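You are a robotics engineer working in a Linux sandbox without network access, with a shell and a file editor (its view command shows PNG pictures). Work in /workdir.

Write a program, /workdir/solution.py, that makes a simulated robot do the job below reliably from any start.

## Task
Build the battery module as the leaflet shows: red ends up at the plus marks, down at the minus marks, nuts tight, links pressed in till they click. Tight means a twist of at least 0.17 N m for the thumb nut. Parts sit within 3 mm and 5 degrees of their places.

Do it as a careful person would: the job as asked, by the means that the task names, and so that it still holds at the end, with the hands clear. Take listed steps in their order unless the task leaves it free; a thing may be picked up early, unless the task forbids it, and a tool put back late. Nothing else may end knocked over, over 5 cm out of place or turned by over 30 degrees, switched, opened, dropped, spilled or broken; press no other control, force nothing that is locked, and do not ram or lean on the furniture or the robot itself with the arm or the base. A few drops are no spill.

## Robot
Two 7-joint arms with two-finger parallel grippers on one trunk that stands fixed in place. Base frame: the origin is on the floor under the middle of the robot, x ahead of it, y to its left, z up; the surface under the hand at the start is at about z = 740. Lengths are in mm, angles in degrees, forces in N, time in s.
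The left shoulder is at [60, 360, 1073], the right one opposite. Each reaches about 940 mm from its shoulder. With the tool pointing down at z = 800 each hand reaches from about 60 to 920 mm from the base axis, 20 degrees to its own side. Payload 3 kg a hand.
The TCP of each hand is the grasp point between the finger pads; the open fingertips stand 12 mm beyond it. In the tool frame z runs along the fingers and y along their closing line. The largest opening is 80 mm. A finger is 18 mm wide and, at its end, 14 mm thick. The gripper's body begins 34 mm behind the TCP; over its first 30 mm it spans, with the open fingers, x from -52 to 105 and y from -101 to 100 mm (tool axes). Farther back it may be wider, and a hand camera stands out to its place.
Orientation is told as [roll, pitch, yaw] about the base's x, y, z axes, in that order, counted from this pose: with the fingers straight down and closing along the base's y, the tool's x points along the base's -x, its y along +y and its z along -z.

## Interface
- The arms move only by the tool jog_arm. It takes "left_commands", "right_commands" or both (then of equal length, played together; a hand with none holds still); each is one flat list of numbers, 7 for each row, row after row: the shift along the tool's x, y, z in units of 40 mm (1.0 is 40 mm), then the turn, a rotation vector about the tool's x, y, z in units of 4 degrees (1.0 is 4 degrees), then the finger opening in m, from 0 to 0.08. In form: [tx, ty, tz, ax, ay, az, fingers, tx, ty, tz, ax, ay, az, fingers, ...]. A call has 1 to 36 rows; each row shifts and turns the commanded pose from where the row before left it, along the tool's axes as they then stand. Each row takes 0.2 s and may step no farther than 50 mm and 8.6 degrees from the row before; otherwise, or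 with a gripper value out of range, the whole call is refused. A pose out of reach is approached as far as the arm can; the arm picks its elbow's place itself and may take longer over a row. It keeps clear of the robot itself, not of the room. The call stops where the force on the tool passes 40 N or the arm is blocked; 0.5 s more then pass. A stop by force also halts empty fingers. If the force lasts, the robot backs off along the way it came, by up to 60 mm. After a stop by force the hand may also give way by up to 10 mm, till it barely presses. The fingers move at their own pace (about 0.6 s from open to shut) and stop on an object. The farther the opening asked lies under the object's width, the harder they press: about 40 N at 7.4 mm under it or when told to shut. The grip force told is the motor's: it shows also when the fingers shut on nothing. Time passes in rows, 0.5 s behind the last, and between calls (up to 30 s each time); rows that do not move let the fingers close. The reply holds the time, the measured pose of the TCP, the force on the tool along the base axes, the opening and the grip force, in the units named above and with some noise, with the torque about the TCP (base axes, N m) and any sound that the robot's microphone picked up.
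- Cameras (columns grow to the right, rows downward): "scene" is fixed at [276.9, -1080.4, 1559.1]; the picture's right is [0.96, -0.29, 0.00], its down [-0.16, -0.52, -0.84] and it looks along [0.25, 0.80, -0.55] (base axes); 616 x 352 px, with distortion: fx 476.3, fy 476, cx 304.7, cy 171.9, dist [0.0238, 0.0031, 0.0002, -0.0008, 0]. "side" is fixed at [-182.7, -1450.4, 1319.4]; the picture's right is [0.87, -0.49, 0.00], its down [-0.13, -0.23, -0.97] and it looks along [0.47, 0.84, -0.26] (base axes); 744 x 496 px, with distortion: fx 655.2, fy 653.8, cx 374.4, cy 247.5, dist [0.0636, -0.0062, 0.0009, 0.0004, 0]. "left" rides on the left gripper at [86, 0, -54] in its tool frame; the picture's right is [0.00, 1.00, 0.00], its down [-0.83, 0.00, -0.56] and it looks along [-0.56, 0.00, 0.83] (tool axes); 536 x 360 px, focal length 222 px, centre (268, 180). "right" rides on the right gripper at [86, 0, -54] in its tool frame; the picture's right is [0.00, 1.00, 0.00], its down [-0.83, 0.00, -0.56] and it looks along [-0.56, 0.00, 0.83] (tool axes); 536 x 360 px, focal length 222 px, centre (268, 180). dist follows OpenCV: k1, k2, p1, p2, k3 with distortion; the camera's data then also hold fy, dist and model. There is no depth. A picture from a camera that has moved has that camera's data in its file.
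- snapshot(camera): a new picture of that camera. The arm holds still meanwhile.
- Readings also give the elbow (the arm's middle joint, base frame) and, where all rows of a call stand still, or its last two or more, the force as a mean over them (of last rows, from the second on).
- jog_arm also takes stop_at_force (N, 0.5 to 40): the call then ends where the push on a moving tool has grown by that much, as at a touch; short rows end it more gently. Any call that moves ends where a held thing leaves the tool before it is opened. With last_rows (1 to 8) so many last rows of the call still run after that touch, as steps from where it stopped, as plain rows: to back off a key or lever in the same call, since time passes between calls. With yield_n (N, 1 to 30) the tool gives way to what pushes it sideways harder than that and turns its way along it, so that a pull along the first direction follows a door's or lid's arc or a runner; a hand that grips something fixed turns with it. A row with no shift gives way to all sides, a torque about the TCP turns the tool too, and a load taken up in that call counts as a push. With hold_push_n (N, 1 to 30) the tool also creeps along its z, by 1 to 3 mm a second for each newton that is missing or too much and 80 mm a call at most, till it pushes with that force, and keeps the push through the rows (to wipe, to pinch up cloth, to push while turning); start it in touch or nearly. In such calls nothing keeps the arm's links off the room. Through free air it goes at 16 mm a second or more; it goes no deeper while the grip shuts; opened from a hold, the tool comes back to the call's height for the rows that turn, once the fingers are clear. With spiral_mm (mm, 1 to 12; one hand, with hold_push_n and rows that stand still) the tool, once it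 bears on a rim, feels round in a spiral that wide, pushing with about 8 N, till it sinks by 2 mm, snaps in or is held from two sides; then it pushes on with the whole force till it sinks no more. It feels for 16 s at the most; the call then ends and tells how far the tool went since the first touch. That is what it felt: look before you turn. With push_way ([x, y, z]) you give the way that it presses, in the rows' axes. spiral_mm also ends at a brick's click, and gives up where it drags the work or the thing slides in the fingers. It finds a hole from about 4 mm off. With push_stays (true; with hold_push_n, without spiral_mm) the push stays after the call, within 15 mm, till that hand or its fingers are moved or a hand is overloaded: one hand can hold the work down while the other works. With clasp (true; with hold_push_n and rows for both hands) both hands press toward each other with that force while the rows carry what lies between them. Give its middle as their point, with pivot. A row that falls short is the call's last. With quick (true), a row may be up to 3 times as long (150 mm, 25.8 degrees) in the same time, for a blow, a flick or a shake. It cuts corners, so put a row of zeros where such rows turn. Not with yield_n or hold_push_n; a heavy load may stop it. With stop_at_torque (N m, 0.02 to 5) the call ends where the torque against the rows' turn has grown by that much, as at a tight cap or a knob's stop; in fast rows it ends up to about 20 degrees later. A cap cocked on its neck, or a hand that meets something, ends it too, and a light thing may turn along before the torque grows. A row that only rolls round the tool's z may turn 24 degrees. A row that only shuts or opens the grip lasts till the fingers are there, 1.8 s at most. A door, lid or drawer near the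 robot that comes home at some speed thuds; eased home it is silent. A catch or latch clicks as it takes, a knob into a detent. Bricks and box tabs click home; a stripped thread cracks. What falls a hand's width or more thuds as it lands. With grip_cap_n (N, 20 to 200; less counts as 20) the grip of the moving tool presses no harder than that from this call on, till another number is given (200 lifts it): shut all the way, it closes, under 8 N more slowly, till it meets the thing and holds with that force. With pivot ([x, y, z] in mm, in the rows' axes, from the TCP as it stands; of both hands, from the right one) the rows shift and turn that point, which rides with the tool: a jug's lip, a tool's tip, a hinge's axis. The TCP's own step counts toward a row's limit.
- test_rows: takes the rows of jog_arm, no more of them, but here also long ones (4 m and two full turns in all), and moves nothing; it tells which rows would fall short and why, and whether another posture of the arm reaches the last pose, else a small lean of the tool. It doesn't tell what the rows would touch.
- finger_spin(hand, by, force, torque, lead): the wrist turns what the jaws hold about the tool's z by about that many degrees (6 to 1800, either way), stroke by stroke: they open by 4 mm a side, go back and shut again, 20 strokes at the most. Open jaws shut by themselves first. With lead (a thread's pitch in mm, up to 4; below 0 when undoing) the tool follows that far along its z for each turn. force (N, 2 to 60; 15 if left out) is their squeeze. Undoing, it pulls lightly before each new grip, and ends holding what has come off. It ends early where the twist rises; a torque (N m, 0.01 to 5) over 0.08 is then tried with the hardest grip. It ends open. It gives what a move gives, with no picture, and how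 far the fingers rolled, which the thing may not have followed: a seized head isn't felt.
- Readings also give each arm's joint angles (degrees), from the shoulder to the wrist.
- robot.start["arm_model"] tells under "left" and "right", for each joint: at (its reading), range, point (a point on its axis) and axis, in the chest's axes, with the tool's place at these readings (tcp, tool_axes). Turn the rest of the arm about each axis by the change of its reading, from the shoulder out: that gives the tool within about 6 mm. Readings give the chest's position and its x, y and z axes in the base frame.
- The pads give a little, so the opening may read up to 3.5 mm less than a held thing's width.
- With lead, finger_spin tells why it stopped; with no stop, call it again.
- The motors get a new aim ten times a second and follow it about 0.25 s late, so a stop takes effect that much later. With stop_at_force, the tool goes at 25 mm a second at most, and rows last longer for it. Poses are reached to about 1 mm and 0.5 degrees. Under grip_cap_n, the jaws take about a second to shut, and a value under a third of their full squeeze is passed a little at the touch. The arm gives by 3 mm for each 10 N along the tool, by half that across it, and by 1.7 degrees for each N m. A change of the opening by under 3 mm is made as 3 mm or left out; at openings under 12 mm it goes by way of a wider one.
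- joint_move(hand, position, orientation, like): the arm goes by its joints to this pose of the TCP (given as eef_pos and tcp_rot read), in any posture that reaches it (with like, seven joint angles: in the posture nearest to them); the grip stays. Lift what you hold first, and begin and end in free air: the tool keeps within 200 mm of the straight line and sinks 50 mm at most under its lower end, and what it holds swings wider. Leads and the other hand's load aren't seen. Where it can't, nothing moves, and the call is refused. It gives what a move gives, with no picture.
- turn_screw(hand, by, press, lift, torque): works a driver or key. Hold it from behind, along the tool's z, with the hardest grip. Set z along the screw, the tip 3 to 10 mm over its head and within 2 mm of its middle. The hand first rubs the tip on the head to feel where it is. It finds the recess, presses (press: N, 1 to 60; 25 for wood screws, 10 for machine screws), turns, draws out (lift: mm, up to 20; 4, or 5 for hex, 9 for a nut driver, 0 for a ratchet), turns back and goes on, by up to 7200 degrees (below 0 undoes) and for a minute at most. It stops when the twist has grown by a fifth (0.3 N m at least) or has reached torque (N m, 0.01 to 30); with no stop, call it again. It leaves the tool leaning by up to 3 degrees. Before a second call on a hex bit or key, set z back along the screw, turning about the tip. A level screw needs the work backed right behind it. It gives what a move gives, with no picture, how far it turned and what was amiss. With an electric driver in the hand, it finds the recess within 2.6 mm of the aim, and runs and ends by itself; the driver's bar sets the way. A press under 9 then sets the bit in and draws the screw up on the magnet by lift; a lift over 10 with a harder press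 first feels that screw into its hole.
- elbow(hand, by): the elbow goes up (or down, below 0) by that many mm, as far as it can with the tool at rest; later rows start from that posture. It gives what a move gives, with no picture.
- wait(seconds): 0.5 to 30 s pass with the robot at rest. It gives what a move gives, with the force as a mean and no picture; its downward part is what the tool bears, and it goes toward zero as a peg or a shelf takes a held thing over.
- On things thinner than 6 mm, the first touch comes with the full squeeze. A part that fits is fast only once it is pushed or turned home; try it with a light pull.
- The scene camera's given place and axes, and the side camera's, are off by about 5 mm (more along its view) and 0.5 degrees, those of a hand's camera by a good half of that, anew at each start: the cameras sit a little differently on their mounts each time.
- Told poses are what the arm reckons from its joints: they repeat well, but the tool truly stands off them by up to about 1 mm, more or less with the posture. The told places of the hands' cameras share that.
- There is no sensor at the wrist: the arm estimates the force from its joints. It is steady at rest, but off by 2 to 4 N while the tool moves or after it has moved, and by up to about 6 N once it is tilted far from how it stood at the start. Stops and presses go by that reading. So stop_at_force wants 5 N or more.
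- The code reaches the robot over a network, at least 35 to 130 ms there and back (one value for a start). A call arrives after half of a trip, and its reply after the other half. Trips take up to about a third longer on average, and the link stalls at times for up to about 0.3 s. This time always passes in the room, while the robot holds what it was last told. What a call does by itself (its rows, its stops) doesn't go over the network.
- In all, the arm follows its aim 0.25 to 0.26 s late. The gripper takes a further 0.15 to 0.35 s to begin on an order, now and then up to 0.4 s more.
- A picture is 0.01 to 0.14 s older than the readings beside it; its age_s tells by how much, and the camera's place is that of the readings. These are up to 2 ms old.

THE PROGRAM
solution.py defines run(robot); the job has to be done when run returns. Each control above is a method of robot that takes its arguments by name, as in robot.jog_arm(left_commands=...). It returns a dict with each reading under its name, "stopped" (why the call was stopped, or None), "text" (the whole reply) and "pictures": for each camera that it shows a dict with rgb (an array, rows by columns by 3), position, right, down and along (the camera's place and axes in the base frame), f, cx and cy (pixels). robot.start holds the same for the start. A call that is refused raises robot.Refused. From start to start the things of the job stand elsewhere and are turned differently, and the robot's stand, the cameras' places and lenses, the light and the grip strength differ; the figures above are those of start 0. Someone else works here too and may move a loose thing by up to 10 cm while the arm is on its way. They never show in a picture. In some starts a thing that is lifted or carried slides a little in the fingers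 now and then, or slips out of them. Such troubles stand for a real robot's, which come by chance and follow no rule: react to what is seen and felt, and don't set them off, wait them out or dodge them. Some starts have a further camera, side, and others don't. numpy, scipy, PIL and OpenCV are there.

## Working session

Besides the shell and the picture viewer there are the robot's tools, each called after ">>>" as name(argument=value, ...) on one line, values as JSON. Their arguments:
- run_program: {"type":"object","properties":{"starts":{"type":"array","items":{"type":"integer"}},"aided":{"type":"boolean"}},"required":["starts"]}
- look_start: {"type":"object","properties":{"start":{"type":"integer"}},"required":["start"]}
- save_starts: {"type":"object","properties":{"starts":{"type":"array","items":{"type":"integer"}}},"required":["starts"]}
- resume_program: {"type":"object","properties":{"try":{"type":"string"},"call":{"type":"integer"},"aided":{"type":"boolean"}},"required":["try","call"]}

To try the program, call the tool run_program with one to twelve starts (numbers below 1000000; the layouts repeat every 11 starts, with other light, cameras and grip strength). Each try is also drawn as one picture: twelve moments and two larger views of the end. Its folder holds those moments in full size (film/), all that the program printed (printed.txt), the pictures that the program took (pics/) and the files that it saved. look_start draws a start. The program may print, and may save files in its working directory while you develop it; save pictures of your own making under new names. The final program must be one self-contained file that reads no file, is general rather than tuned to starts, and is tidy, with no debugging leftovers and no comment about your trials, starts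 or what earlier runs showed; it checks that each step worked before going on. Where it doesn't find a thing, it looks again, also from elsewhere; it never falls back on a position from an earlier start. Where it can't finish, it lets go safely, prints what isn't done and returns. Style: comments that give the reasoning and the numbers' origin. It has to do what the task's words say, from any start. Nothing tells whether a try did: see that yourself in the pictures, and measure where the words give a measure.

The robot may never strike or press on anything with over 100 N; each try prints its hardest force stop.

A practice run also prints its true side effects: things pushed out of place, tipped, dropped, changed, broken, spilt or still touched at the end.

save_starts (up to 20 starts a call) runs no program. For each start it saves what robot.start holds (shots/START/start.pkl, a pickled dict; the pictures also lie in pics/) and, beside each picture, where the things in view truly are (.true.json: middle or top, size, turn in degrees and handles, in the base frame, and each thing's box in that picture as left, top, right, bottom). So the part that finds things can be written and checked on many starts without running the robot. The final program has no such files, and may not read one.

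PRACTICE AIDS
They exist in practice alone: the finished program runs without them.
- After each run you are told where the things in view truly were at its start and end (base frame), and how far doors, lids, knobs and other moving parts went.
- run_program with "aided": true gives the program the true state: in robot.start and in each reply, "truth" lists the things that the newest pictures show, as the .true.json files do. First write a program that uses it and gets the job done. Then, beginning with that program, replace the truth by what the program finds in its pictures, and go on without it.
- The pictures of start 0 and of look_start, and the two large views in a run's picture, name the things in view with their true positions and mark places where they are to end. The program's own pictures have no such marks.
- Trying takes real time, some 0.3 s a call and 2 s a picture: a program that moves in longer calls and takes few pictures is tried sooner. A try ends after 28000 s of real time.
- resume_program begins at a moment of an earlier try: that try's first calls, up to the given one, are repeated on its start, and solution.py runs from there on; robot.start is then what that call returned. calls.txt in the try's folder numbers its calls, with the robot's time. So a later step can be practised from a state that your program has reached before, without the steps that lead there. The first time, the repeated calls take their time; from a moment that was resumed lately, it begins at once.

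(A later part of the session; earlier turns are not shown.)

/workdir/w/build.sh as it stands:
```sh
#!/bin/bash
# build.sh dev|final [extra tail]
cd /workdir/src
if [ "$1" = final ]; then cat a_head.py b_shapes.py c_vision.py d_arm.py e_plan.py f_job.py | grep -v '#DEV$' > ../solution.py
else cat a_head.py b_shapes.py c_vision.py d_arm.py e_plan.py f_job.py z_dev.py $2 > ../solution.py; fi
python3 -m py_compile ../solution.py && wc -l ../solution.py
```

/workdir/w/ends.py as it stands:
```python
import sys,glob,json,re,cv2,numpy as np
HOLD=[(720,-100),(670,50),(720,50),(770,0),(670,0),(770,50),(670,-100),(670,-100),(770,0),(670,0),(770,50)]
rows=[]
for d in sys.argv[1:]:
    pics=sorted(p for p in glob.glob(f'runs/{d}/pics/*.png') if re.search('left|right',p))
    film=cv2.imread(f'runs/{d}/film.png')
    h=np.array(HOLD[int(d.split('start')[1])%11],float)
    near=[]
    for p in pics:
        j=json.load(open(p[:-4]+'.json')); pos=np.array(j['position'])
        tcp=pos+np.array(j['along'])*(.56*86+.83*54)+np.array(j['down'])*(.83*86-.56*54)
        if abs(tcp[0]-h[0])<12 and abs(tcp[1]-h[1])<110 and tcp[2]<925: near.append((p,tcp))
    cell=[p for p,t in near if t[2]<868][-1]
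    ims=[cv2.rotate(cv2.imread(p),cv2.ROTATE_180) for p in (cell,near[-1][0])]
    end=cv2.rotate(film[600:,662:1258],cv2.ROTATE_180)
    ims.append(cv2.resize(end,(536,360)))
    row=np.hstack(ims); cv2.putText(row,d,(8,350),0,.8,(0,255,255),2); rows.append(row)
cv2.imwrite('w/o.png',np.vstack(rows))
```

```bash
cd /workdir; n=$(grep -n 'TROUBLE the fingers missed' runs/038_start39019/log.txt | cut -d: -f1); sed -n "$((n-40)),$((n+2))p" runs/038_start39019/log.txt | grep -v 'elbow\|cand' | cut -c1-230; sed -n "$n,$((n+120))p" runs/038_start39019/log.txt | grep 'found cell\|move \|close#' | cut -c1-200
```

```text
 266.4   found holder [719.2  50.9 740. ] tilt 0.0 yaw 90.0
 266.4   found leaflet [863.  -40.  738.7] tilt 90.1 yaw 11.1
 266.4   found rack [748.3 286.2 739.9] tilt 0.1 yaw 89.9
 266.4   found rack [639.1 286.2 739.8] tilt 0.1 yaw -90.0
 266.4   found cell [719.2 115.9 789. ] tilt 0.0 yaw 90.0
 266.4   found cell [719.2  63.9 789. ] tilt 0.0 yaw 90.0
 266.4   found cell [719.2  11.9 789. ] tilt 0.0 yaw 90.0
 266.4   found top frame [474.9  92.2 747.3] tilt 0.2 yaw 12.0
 266.4   found cell [639.1 243.6 779.9] tilt 179.8 yaw 140.6
 266.4   found cell [749.2 327.5 780. ] tilt 179.9 yaw -85.7
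 266.4   found cell [685.2 272.4 750.6] tilt 90.4 yaw 152.8
 266.4   found link [626.   13.4 747.6] tilt 93.3 yaw -98.5
 266.4   found link [ 649.1 -117.7  747.8] tilt 93.1 yaw 46.1
 266.4   found link [ 730.1 -126.2  747.7] tilt 92.6 yaw 108.2
 266.4   found thumb nut [ 719.1 -193.8  748.3] tilt 0.3 yaw -176.7
 266.4   found thumb nut [ 751.  -300.9  748.3] tilt 0.5 yaw 133.9
 266.4 MARK call 175
 266.4   move left cell pick [685.2 272.4 756.6] lean 21 yaw 9 open 80.0 -> table [707.9 450.1 756.3] lean 6 yaw 30
 298.6     go l [514.1 163.9 987.3] [-0. 11.  0.] miss [-0.9 -0.1  0.1 -0.1  0.  -0.1] w 80.0 F [-1. -1. -1.] j [4, 60, 20]   
 302.8     go l [686.  272.9 801.6] [ 0. 21.  9.] miss [ 0.8  0.6  0.   0.3 -0.2 -0.2] w 80.0 F [ 0.  0. -1.] j [2, 66, 14]   
 302.8   close#31 cell q 0.87 [685.1 272.4 750.5] tilt 90.0 yaw 152.6 moved [-0.1  0.1 -0.1]
 304.1     go l [686.  272.8 801.7] [-0. 21.  9.] miss [ 0.9  0.4  0.2 -0.1  0.1  0.1] w 80.0 F [ 0. -0. -2.] j [2, 67, 14]   
 305.7     go l [684.9 272.5 776.5] [-0. 21.  9.] miss [-0.2  0.1  0.  -0.1  0.1  0.1] w 80.0 F [-2. -1. -0.] j [2, 65, 14] {'stop_at_force': 10}  
 307.3     go l [684.4 272.3 756.3] [-0. 21.  9.] miss [-0.7 -0.1 -0.2 -0.1  0.1  0.1] w 80.0 F [-0.  0.  0.] j [2, 63, 14] {'stop_at_force': 10}  
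 309.2     go l [684.4 273.9 756.2] [ 0. 21. 10.] miss [-0.3  1.5 -0.2  0.3 -0.4  1.8] w 27.0 F [-2.  0.  1.] j [2, 62, 15]   
 311.2     go l [684.8 272.8 756.3] [ 0. 21.  9.] miss [ 0.1  0.4 -0.1  0.2 -0.   0. ] w 79.8 F [-1. -0.  0.] j [2, 63, 14]   
 311.2 TROUBLE the fingers missed the cell
 319.7     TEXT joint_move 
 343.2     TEXT joint_move 
 360.9   found cell [719.2 115.9 789. ] tilt 0.0 yaw 90.0
 360.9   found cell [719.2  63.9 789. ] tilt 0.0 yaw 90.0
 360.9   found cell [719.2  11.9 789. ] tilt 0.0 yaw 90.0
 360.9   found cell [695.5 280.3 750.6] tilt 89.8 yaw 119.0
 360.9   found cell [749.2 327.4 780. ] tilt 179.7 yaw 169.7
 360.9   found cell [638.9 243.4 780.2] tilt 179.5 yaw -113.6
 360.9   move left cell pick [638.9 243.4 809.2] lean 0 yaw 0 open 37.0 -> SEAT [719.2  89.9 818. ] lean 0 yaw -90
 395.5   close#40 cell q 0.77 [638.7 243.4 780. ] tilt 180.0 yaw -112.8 moved [-0.2 -0.1 -0.2]
 436.9   move left cell pick [692.7 278.7 756.3] lean 18 yaw 29 open 31.0 -> table [669.2 456.6 778.2] lean 72 yaw 90
 444.2   close#43 cell q 0.82 [694.4 279.6 750.5] tilt 90.0 yaw 119.2 moved [-1.1 -0.7 -0.1]
```

```bash
cd /workdir; w/build.sh final; cp solution.py w/final_039.py; diff w/final_031.py solution.py; grep -nE 'DEV|LOG[A-Z]|MARK\(|DBG| log\(|open\(|truth|pickle' solution.py; awk 'length>120' solution.py | wc -l
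```

```text
1765 ../solution.py
949a950,951
>         if self.part and "left the tool" in (stopped or ""):  # from a wide grip the fingers take a while to shut
>             self.call("jog_arm", **self.rows([self.aim] * 5))
1748,1749c1750,1751
<                 if troubles == 10:
<                     raise Trouble("ten tries have failed")
---
>                 if troubles == 15:  # a part that falls over takes up to three more lifts, and each may slip
>                     raise Trouble("fifteen tries have failed")
0
```

>>> run_program(starts=[550000,561001,572002,583003,594004,605005,616006,627007,638008,649009,660010])

```text
start 550000: the program ran to its end; ended at 1064 s after 476 calls; force stops 0; side effects: none; picture: runs/039_start550000/film.png
truly, at the start (base frame, mm): lithium cell middle [820.0, 248.0, 775.0], turned 160.0 degrees; lithium cell middle [818.0, 129.0, 775.0], turned 54.0 degrees; lithium cell middle [640.0, 93.0, 780.0], turned -90.0 degrees; lithium cell middle [750.0, 177.0, 780.0], turned -90.0 degrees; lithium cell middle [789.0, 35.0, 775.0], turned -61.0 degrees; lithium cell middle [750.0, 93.0, 780.0], turned -90.0 degrees; top frame middle [534.0, -29.0, 747.0], turned 40.0 degrees; thumb nut middle [575.0, -384.0, 748.0], turned -82.0 degrees; thumb nut middle [813.0, -242.0, 748.0], turned -20.0 degrees; cell link middle [652.0, -283.0, 748.0], turned -161.0 degrees; cell link middle [723.0, -274.0, 748.0], turned -18.0 degrees; cell link middle [821.0, -191.0, 748.0], turned 180.0 degrees
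truly, at the end (base frame, mm): lithium cell middle [720.0, -139.0, 789.0], turned 160.0 degrees; lithium cell middle [720.0, -87.0, 789.0], turned -3.0 degrees; lithium cell middle [720.0, -112.0, 789.0], turned 0.0 degrees; lithium cell middle [720.0, -164.0, 789.0], turned -180.0 degrees; lithium cell middle [720.0, -34.0, 789.0], turned -31.0 degrees; lithium cell middle [720.0, -61.0, 789.0], turned -120.0 degrees; top frame middle [720.0, -100.0, 823.0], turned 90.0 degrees; thumb nut middle [720.0, -2.0, 839.0], turned -96.0 degrees; thumb nut middle [720.0, -198.0, 839.0], turned -3.0 degrees; cell link middle [720.0, -152.0, 836.0], turned -90.0 degrees; cell link middle [720.0, -100.0, 836.0], turned 90.0 degrees; cell link middle [720.0, -48.0, 836.0], turned 90.0 degrees
The battery module is built.

start 561001: the program ran to its end; ended at 932 s after 408 calls; force stops 0; side effects: none; picture: runs/039_start561001/film.png
truly, at the start (base frame, mm): lithium cell middle [444.0, 225.0, 775.0], turned 97.0 degrees; lithium cell middle [586.0, 53.0, 775.0], turned 142.0 degrees; lithium cell middle [590.0, 243.0, 780.0], turned -90.0 degrees; lithium cell middle [700.0, 327.0, 780.0], turned -90.0 degrees; lithium cell middle [560.0, 399.0, 775.0], turned 75.0 degrees; lithium cell middle [700.0, 243.0, 780.0], turned -90.0 degrees; top frame middle [472.0, 162.0, 747.0], turned -7.0 degrees; thumb nut middle [555.0, -235.0, 748.0], turned 19.0 degrees; thumb nut middle [486.0, -241.0, 748.0], turned -80.0 degrees; cell link middle [488.0, 56.0, 748.0], turned 12.0 degrees; cell link middle [552.0, -82.0, 748.0], turned -110.0 degrees; cell link middle [664.0, -170.0, 751.0], turned -62.0 degrees; leaflet middle [874.0, -62.0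, 873.0], turned -96.0 degrees
truly, at the end (base frame, mm): lithium cell middle [670.0, 63.0, 789.0], turned 113.0 degrees; lithium cell middle [670.0, 115.0, 789.0], turned 127.0 degrees; lithium cell middle [670.0, 37.0, 789.0], turned -90.0 degrees; lithium cell middle [670.0, -15.0, 789.0], turned -86.0 degrees; lithium cell middle [670.0, 11.0, 789.0], turned 75.0 degrees; lithium cell middle [670.0, 89.0, 789.0], turned -106.0 degrees; top frame middle [670.0, 50.0, 823.0], turned -90.0 degrees; thumb nut middle [670.0, -48.0, 839.0], turned 79.0 degrees; thumb nut middle [670.0, 148.0, 839.0], turned -112.0 degrees; cell link middle [670.0, -2.0, 836.0], turned -90.0 degrees; cell link middle [670.0, 50.0, 836.0], turned -90.0 degrees; cell link middle [670.0, 102.0, 836.0], turned -90.0 degrees
The battery module is built.

start 572002: the program ran to its end; ended at 1089 s after 477 calls; force stops 0; side effects: none; picture: runs/039_start572002/film.png
truly, at the start (base frame, mm): lithium cell middle [579.0, 183.0, 775.0], turned -20.0 degrees; lithium cell middle [647.0, 139.0, 775.0], turned -34.0 degrees; lithium cell middle [640.0, 243.0, 780.0], turned -90.0 degrees; lithium cell middle [750.0, 327.0, 780.0], turned -90.0 degrees; lithium cell middle [695.0, 213.0, 775.0], turned -22.0 degrees; lithium cell middle [750.0, 243.0, 780.0], turned -90.0 degrees; top frame middle [476.0, 92.0, 747.0], turned -168.0 degrees; thumb nut middle [752.0, -302.0, 748.0], turned 124.0 degrees; thumb nut middle [720.0, -195.0, 748.0], turned -142.0 degrees; cell link middle [628.0, 13.0, 748.0], turned -98.0 degrees; cell link middle [649.0, -118.0, 748.0], turned 46.0 degrees; cell link middle [729.0, -127.0, 748.0], turned 108.0 degrees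; leaflet middle [956.0, -22.0, 873.0], turned -79.0 degrees
truly, at the end (base frame, mm): 
The battery module is built.

start 583003: the program ran to its end; ended at 1173 s after 543 calls; force stops 0; side effects: none; picture: runs/039_start583003/film.png
truly, at the start (base frame, mm): lithium cell middle [667.0, 102.0, 775.0], turned 161.0 degrees; lithium cell middle [777.0, 340.0, 775.0], turned 9.0 degrees; lithium cell middle [690.0, 193.0, 780.0], turned -90.0 degrees; lithium cell middle [800.0, 277.0, 780.0], turned -90.0 degrees; lithium cell middle [901.0, 383.0, 775.0], turned 152.0 degrees; lithium cell middle [800.0, 193.0, 780.0], turned -90.0 degrees; top frame middle [557.0, 83.0, 747.0], turned 77.0 degrees; thumb nut middle [574.0, -153.0, 748.0], turned 107.0 degrees; thumb nut middle [757.0, -268.0, 748.0], turned 12.0 degrees; cell link middle [673.0, -133.0, 748.0], turned 39.0 degrees; cell link middle [669.0, -57.0, 748.0], turned -179.0 degrees; cell link middle [754.0, -160.0, 748.0], turned -153.0 degrees
truly, at the end (base frame, mm): lithium cell middle [770.0, 13.0, 789.0], turned 37.0 degrees; lithium cell middle [770.0, 65.0, 789.0], turned 174.0 degrees; lithium cell middle [770.0, -13.0, 789.0], turned -90.0 degrees; lithium cell middle [770.0, -65.0, 789.0], turned -74.0 degrees; lithium cell middle [770.0, -39.0, 789.0], turned 105.0 degrees; lithium cell middle [770.0, 39.0, 789.0], turned -135.0 degrees; top frame middle [770.0, 0.0, 823.0], turned 90.0 degrees; thumb nut middle [770.0, 98.0, 839.0], turned -16.0 degrees; thumb nut middle [770.0, -98.0, 839.0], turned 69.0 degrees; cell link middle [770.0, -52.0, 836.0], turned 90.0 degrees; cell link middle [770.0, 52.0, 836.0], turned 90.0 degrees;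 cell link middle [770.0, 0.0, 836.0], turned -90.0 degrees
cell 1: the cell slipped out of the fingers
The battery module is built.

start 594004: the program ran to its end; ended at 952 s after 417 calls; force stops 0; side effects: none; picture: runs/039_start594004/film.png
truly, at the start (base frame, mm): lithium cell middle [761.0, 28.0, 775.0], turned 56.0 degrees; lithium cell middle [524.0, 124.0, 775.0], turned 104.0 degrees; lithium cell middle [590.0, 193.0, 780.0], turned -90.0 degrees; lithium cell middle [700.0, 277.0, 780.0], turned -90.0 degrees; lithium cell middle [761.0, 137.0, 775.0], turned -43.0 degrees; lithium cell middle [700.0, 193.0, 780.0], turned -90.0 degrees; top frame middle [500.0, -53.0, 747.0], turned -128.0 degrees; thumb nut middle [715.0, -323.0, 748.0], turned -179.0 degrees; thumb nut middle [767.0, -218.0, 748.0], turned 53.0 degrees; cell link middle [470.0, -191.0, 748.0], turned -103.0 degrees; cell link middle [624.0, -209.0, 751.0], turned -110.0 degrees; cell link middle [712.0, -163.0, 748.0], turned 97.0 degrees
truly, at the end (base frame, mm): 
The battery module is built.

start 605005: the program ran to its end; ended at 1073 s after 495 calls; force stops 0; side effects: none; picture: runs/039_start605005/film.png
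truly, at the start (base frame, mm): lithium cell middle [638.0, 202.0, 775.0], turned -38.0 degrees; lithium cell middle [760.0, 213.0, 775.0], turned 88.0 degrees; lithium cell middle [690.0, 243.0, 780.0], turned -90.0 degrees; lithium cell middle [800.0, 327.0, 780.0], turned -90.0 degrees; lithium cell middle [857.0, 149.0, 775.0], turned 112.0 degrees; lithium cell middle [800.0, 243.0, 780.0], turned -90.0 degrees; top frame middle [607.0, 12.0, 747.0], turned -47.0 degrees; thumb nut middle [731.0, -284.0, 748.0], turned 115.0 degrees; thumb nut middle [855.0, -208.0, 748.0], turned 53.0 degrees; cell link middle [572.0, -146.0, 748.0], turned 159.0 degrees; cell link middle [767.0, -117.0, 748.0], turned -167.0 degrees; cell link middle [859.0, -1.0, 748.0], turned 73.0 degrees
truly, at the end (base frame, mm): lithium cell middle [770.0, 11.0, 789.0], turned 8.0 degrees; lithium cell middle [770.0, 63.0, 789.0], turned 152.0 degrees; lithium cell middle [770.0, 37.0, 789.0], turned -90.0 degrees; lithium cell middle [770.0, -15.0, 789.0], turned -91.0 degrees; lithium cell middle [770.0, 115.0, 789.0], turned 172.0 degrees; lithium cell middle [770.0, 89.0, 789.0], turned -135.0 degrees; top frame middle [770.0, 50.0, 823.0], turned -90.0 degrees; thumb nut middle [770.0, 148.0, 839.0], turned -10.0 degrees; thumb nut middle [770.0, -48.0, 839.0], turned 111.0 degrees; cell link middle [770.0, 50.0, 836.0], turned -90.0 degrees; cell link middle [770.0, 102.0, 836.0], turned 90.0 degrees; cell link middle [771.0, -2.0, 836.0], turned -90.0 degrees
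The battery module is built.

start 616006: the program ran to its end; ended at 1083 s after 485 calls; force stops 0; side effects: none; picture: runs/039_start616006/film.png
truly, at the start (base frame, mm): lithium cell middle [496.0, -121.0, 775.0], turned -82.0 degrees; lithium cell middle [801.0, 97.0, 775.0], turned 43.0 degrees; lithium cell middle [590.0, 93.0, 780.0], turned -90.0 degrees; lithium cell middle [700.0, 177.0, 780.0], turned -90.0 degrees; lithium cell middle [553.0, 42.0, 775.0], turned -167.0 degrees; lithium cell middle [700.0, 93.0, 780.0], turned -90.0 degrees; top frame middle [756.0, -192.0, 747.0], turned 94.0 degrees; thumb nut middle [447.0, -261.0, 748.0], turned 93.0 degrees; thumb nut middle [589.0, -376.0, 748.0], turned -87.0 degrees; cell link middle [469.0, -196.0, 748.0], turned 159.0 degrees; cell link middle [667.0, -321.0, 748.0], turned 166.0 degrees; cell link middle [610.0, -255.0, 748.0], turned -62.0 degrees
truly, at the end (base frame, mm): 
The battery module is built.

start 627007: the program ran to its end; ended at 1048 s after 460 calls; force stops 0; side effects: none; picture: runs/039_start627007/film.png
truly, at the start (base frame, mm): lithium cell middle [769.0, 44.0, 775.0], turned -156.0 degrees; lithium cell middle [488.0, 55.0, 775.0], turned -154.0 degrees; lithium cell middle [590.0, 93.0, 780.0], turned -90.0 degrees; lithium cell middle [700.0, 177.0, 780.0], turned -90.0 degrees; lithium cell middle [750.0, -65.0, 775.0], turned 117.0 degrees; lithium cell middle [700.0, 93.0, 780.0], turned -90.0 degrees; top frame middle [463.0, -93.0, 747.0], turned -83.0 degrees; thumb nut middle [599.0, -379.0, 748.0], turned 17.0 degrees; thumb nut middle [781.0, -369.0, 748.0], turned 98.0 degrees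; cell link middle [482.0, -313.0, 748.0], turned -176.0 degrees; cell link middle [580.0, -218.0, 748.0], turned 25.0 degrees; cell link middle [759.0, -119.0, 748.0], turned -153.0 degrees
truly, at the end (base frame, mm): 
The battery module is built.

start 638008: the program ran to its end; ended at 1097 s after 482 calls; force stops 0; side effects: none; picture: runs/039_start638008/film.png
truly, at the start (base frame, mm): lithium cell middle [865.0, 114.0, 775.0], turned -84.0 degrees; lithium cell middle [603.0, 282.0, 775.0], turned -114.0 degrees; lithium cell middle [690.0, 193.0, 780.0], turned -90.0 degrees; lithium cell middle [800.0, 277.0, 780.0], turned -90.0 degrees; lithium cell middle [949.0, 277.0, 775.0], turned 59.0 degrees; lithium cell middle [800.0, 193.0, 780.0], turned -90.0 degrees; top frame middle [599.0, 80.0, 747.0], turned 110.0 degrees; thumb nut middle [758.0, -338.0, 748.0], turned 41.0 degrees; thumb nut middle [633.0, -325.0, 748.0], turned -78.0 degrees; cell link middle [649.0, -93.0, 748.0], turned 74.0 degrees; cell link middle [705.0, -186.0, 748.0], turned -100.0 degrees; cell link middle [869.0, -163.0, 748.0], turned -49.0 degrees
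truly, at the end (base frame, mm): 
The battery module is built.

start 649009: the program ran to its end; ended at 999 s after 445 calls; force stops 0; side effects: none; picture: runs/039_start649009/film.png
truly, at the start (base frame, mm): lithium cell middle [753.0, -6.0, 775.0], turned -2.0 degrees; lithium cell middle [584.0, 77.0, 775.0], turned 101.0 degrees; lithium cell middle [590.0, 193.0, 780.0], turned -90.0 degrees; lithium cell middle [700.0, 277.0, 780.0], turned -90.0 degrees; lithium cell middle [414.0, 210.0, 775.0], turned -47.0 degrees; lithium cell middle [700.0, 193.0, 780.0], turned -90.0 degrees; top frame middle [486.0, -19.0, 747.0], turned 104.0 degrees; thumb nut middle [447.0, -174.0, 748.0], turned -41.0 degrees; thumb nut middle [757.0, -336.0, 748.0], turned -152.0 degrees; cell link middle [595.0, -256.0, 748.0], turned 54.0 degrees; cell link middle [632.0, -174.0, 748.0], turned -153.0 degrees; cell link middle [754.0, -146.0, 748.0], turned 156.0 degrees
truly, at the end (base frame, mm): 
The battery module is built.

start 660010: the program ran to its end; ended at 1042 s after 473 calls; force stops 0; side effects: none; picture: runs/039_start660010/film.png
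truly, at the start (base frame, mm): lithium cell middle [859.0, 187.0, 775.0], turned 21.0 degrees; lithium cell middle [583.0, 335.0, 775.0], turned 177.0 degrees; lithium cell middle [690.0, 243.0, 780.0], turned -90.0 degrees; lithium cell middle [800.0, 327.0, 780.0], turned -90.0 degrees; lithium cell middle [746.0, 254.0, 775.0], turned -78.0 degrees; lithium cell middle [800.0, 243.0, 780.0], turned -90.0 degrees; top frame middle [509.0, 87.0, 747.0], turned -41.0 degrees; thumb nut middle [625.0, -251.0, 748.0], turned -166.0 degrees; thumb nut middle [770.0, -172.0, 748.0], turned -131.0 degrees; cell link middle [540.0, -75.0, 748.0], turned -10.0 degrees; cell link middle [678.0, -164.0, 748.0], turned 158.0 degrees; cell link middle [709.0, -101.0, 748.0], turned -21.0 degrees
truly, at the end (base frame, mm): lithium cell middle [770.0, 115.0, 789.0], turned 66.0 degrees; lithium cell middle [770.0, 11.0, 789.0], turned -138.0 degrees; lithium cell middle [770.0, 37.0, 789.0], turned -90.0 degrees; lithium cell middle [770.0, -15.0, 789.0], turned -90.0 degrees; lithium cell middle [770.0, 64.0, 789.0], turned 30.0 degrees; lithium cell middle [770.0, 89.0, 789.0], turned -135.0 degrees; top frame middle [770.0, 50.0, 823.0], turned -90.0 degrees; thumb nut middle [770.0, 148.0, 839.0], turned -44.0 degrees; thumb nut middle [770.0, -48.0, 839.0], turned -71.0 degrees; cell link middle [770.0, -2.0, 836.0], turned -90.0 degrees; cell link middle [770.0, 50.0, 836.0], turned 90.0 degrees; cell link middle [770.0, 102.0, 836.0], turned 90.0 degrees
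The battery module is built.
```

```bash
cd /workdir; export OMP_NUM_THREADS=1; python w/ends.py 039_start572002 039_start594004 039_start616006; cp w/o.png w/o1.png; python w/ends.py 039_start627007 039_start638008 039_start649009; cmp solution.py runs/039_start660010/solution.py && echo "solution.py is the tested file"
```

```text
solution.py is the tested file
```

View /workdir/w/o1.png

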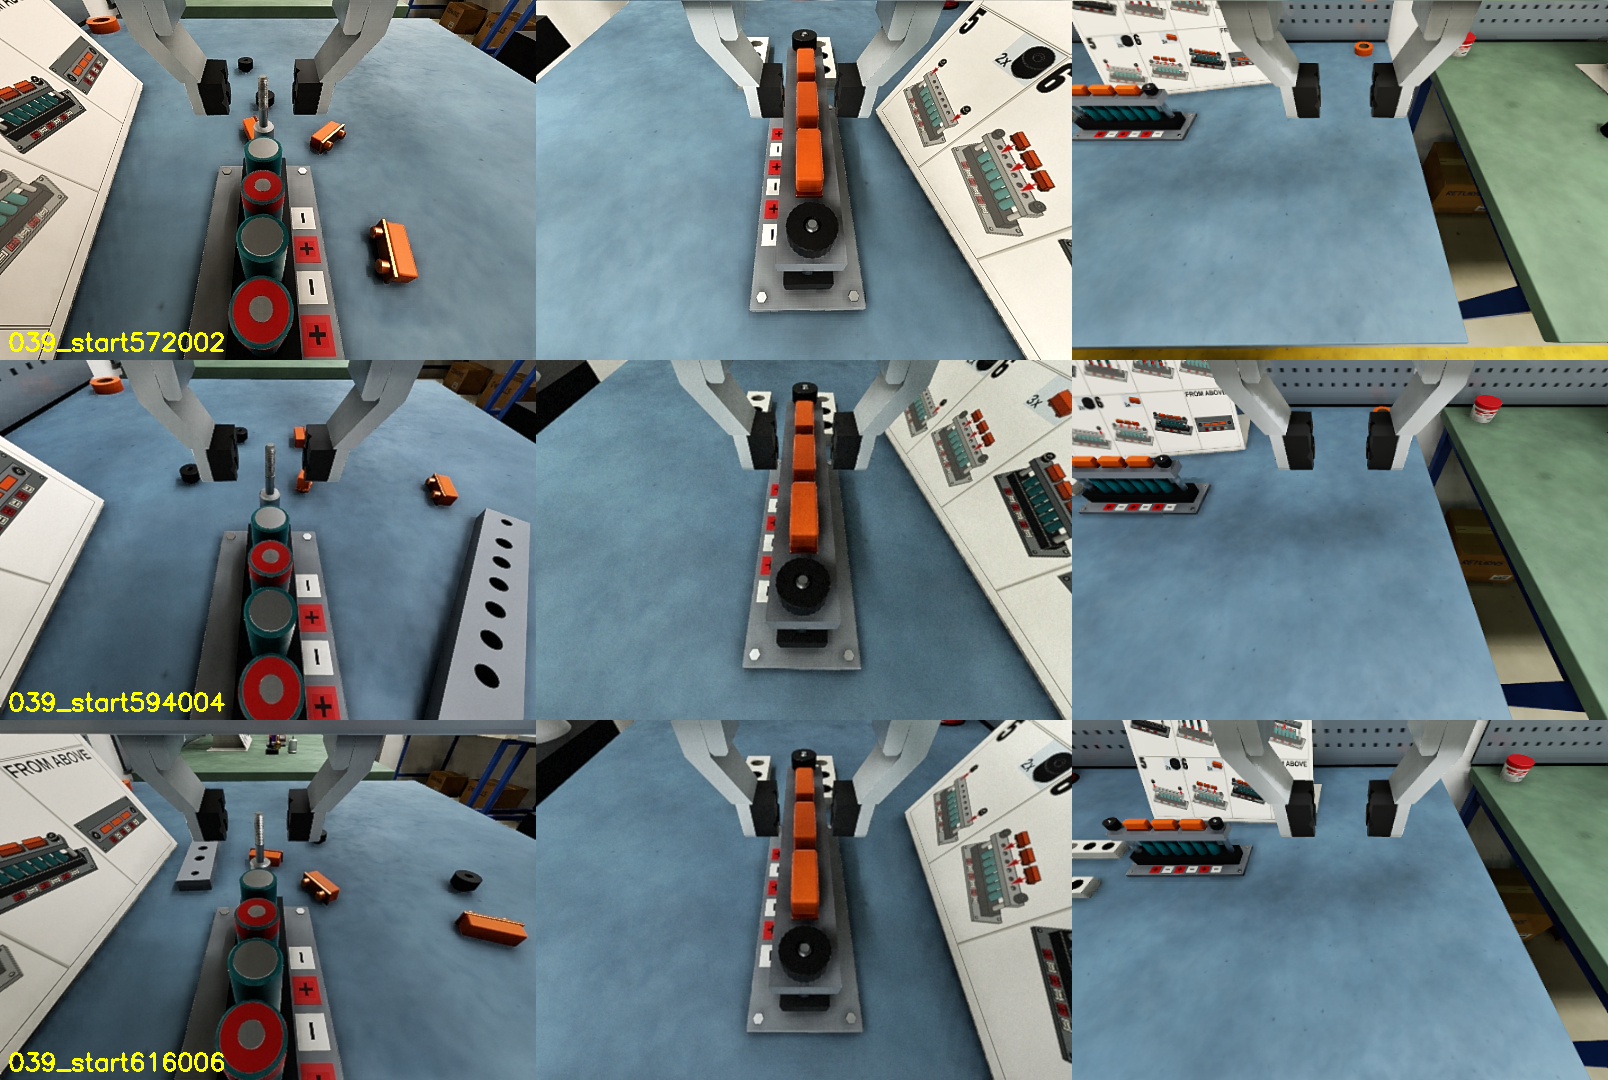

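View /workdir/w/o.png

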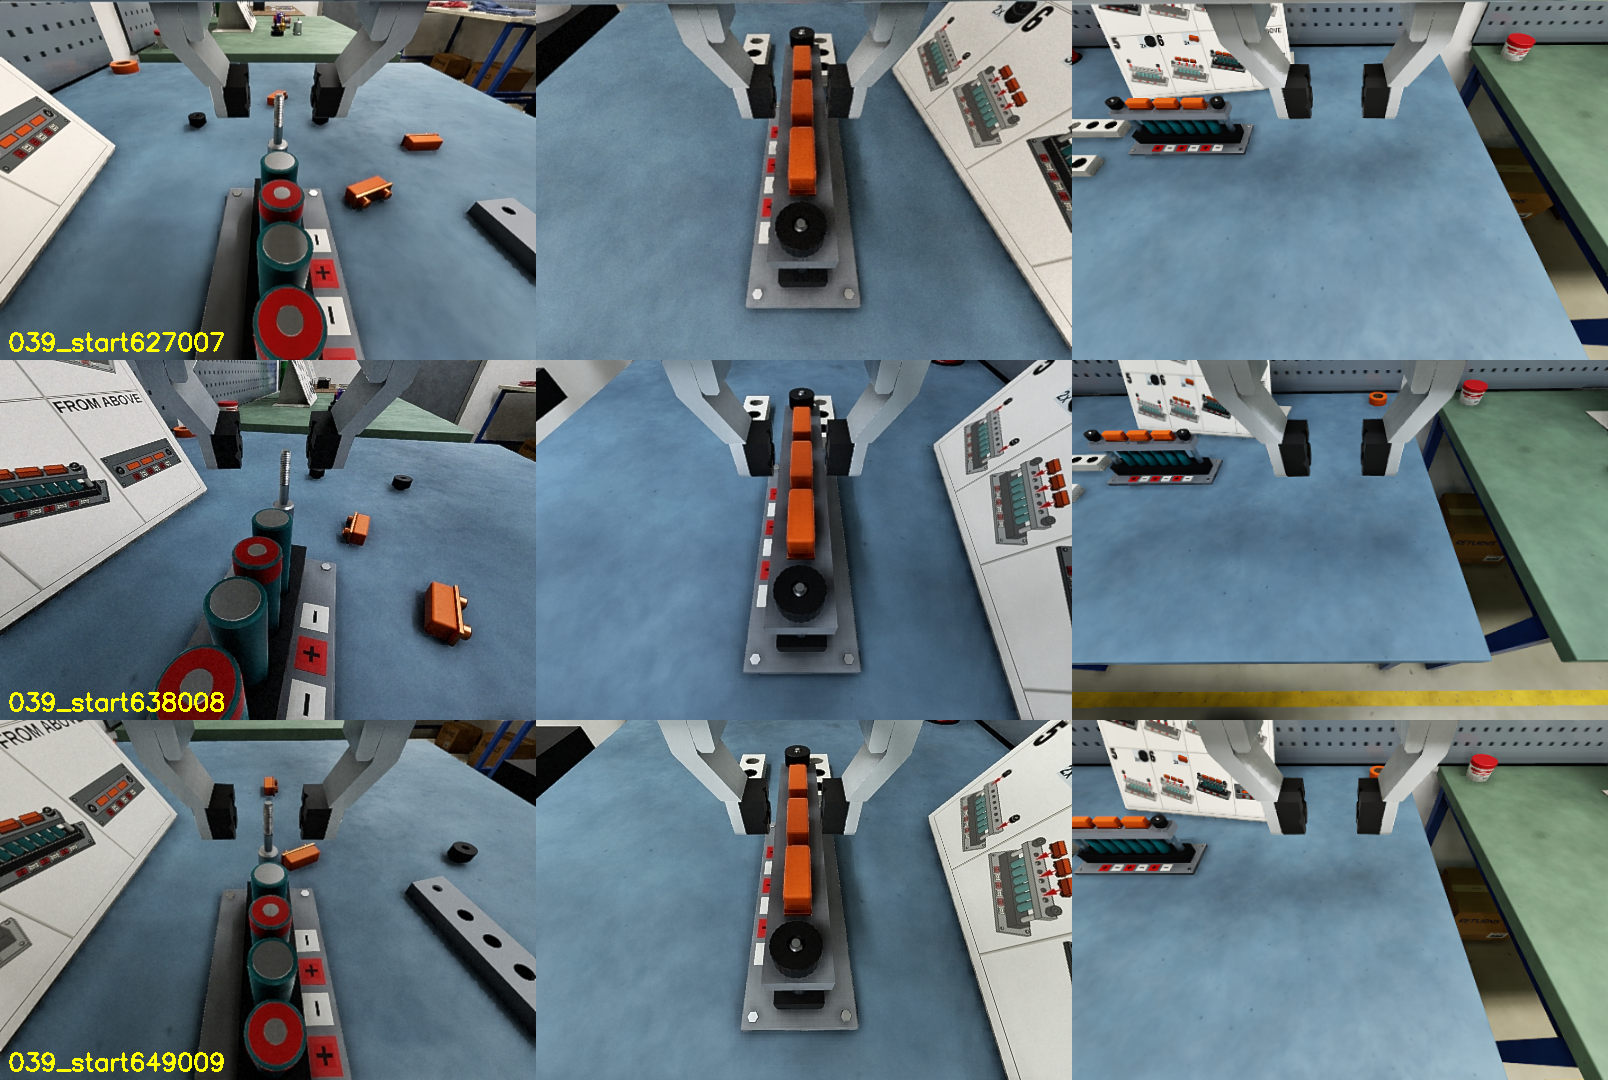

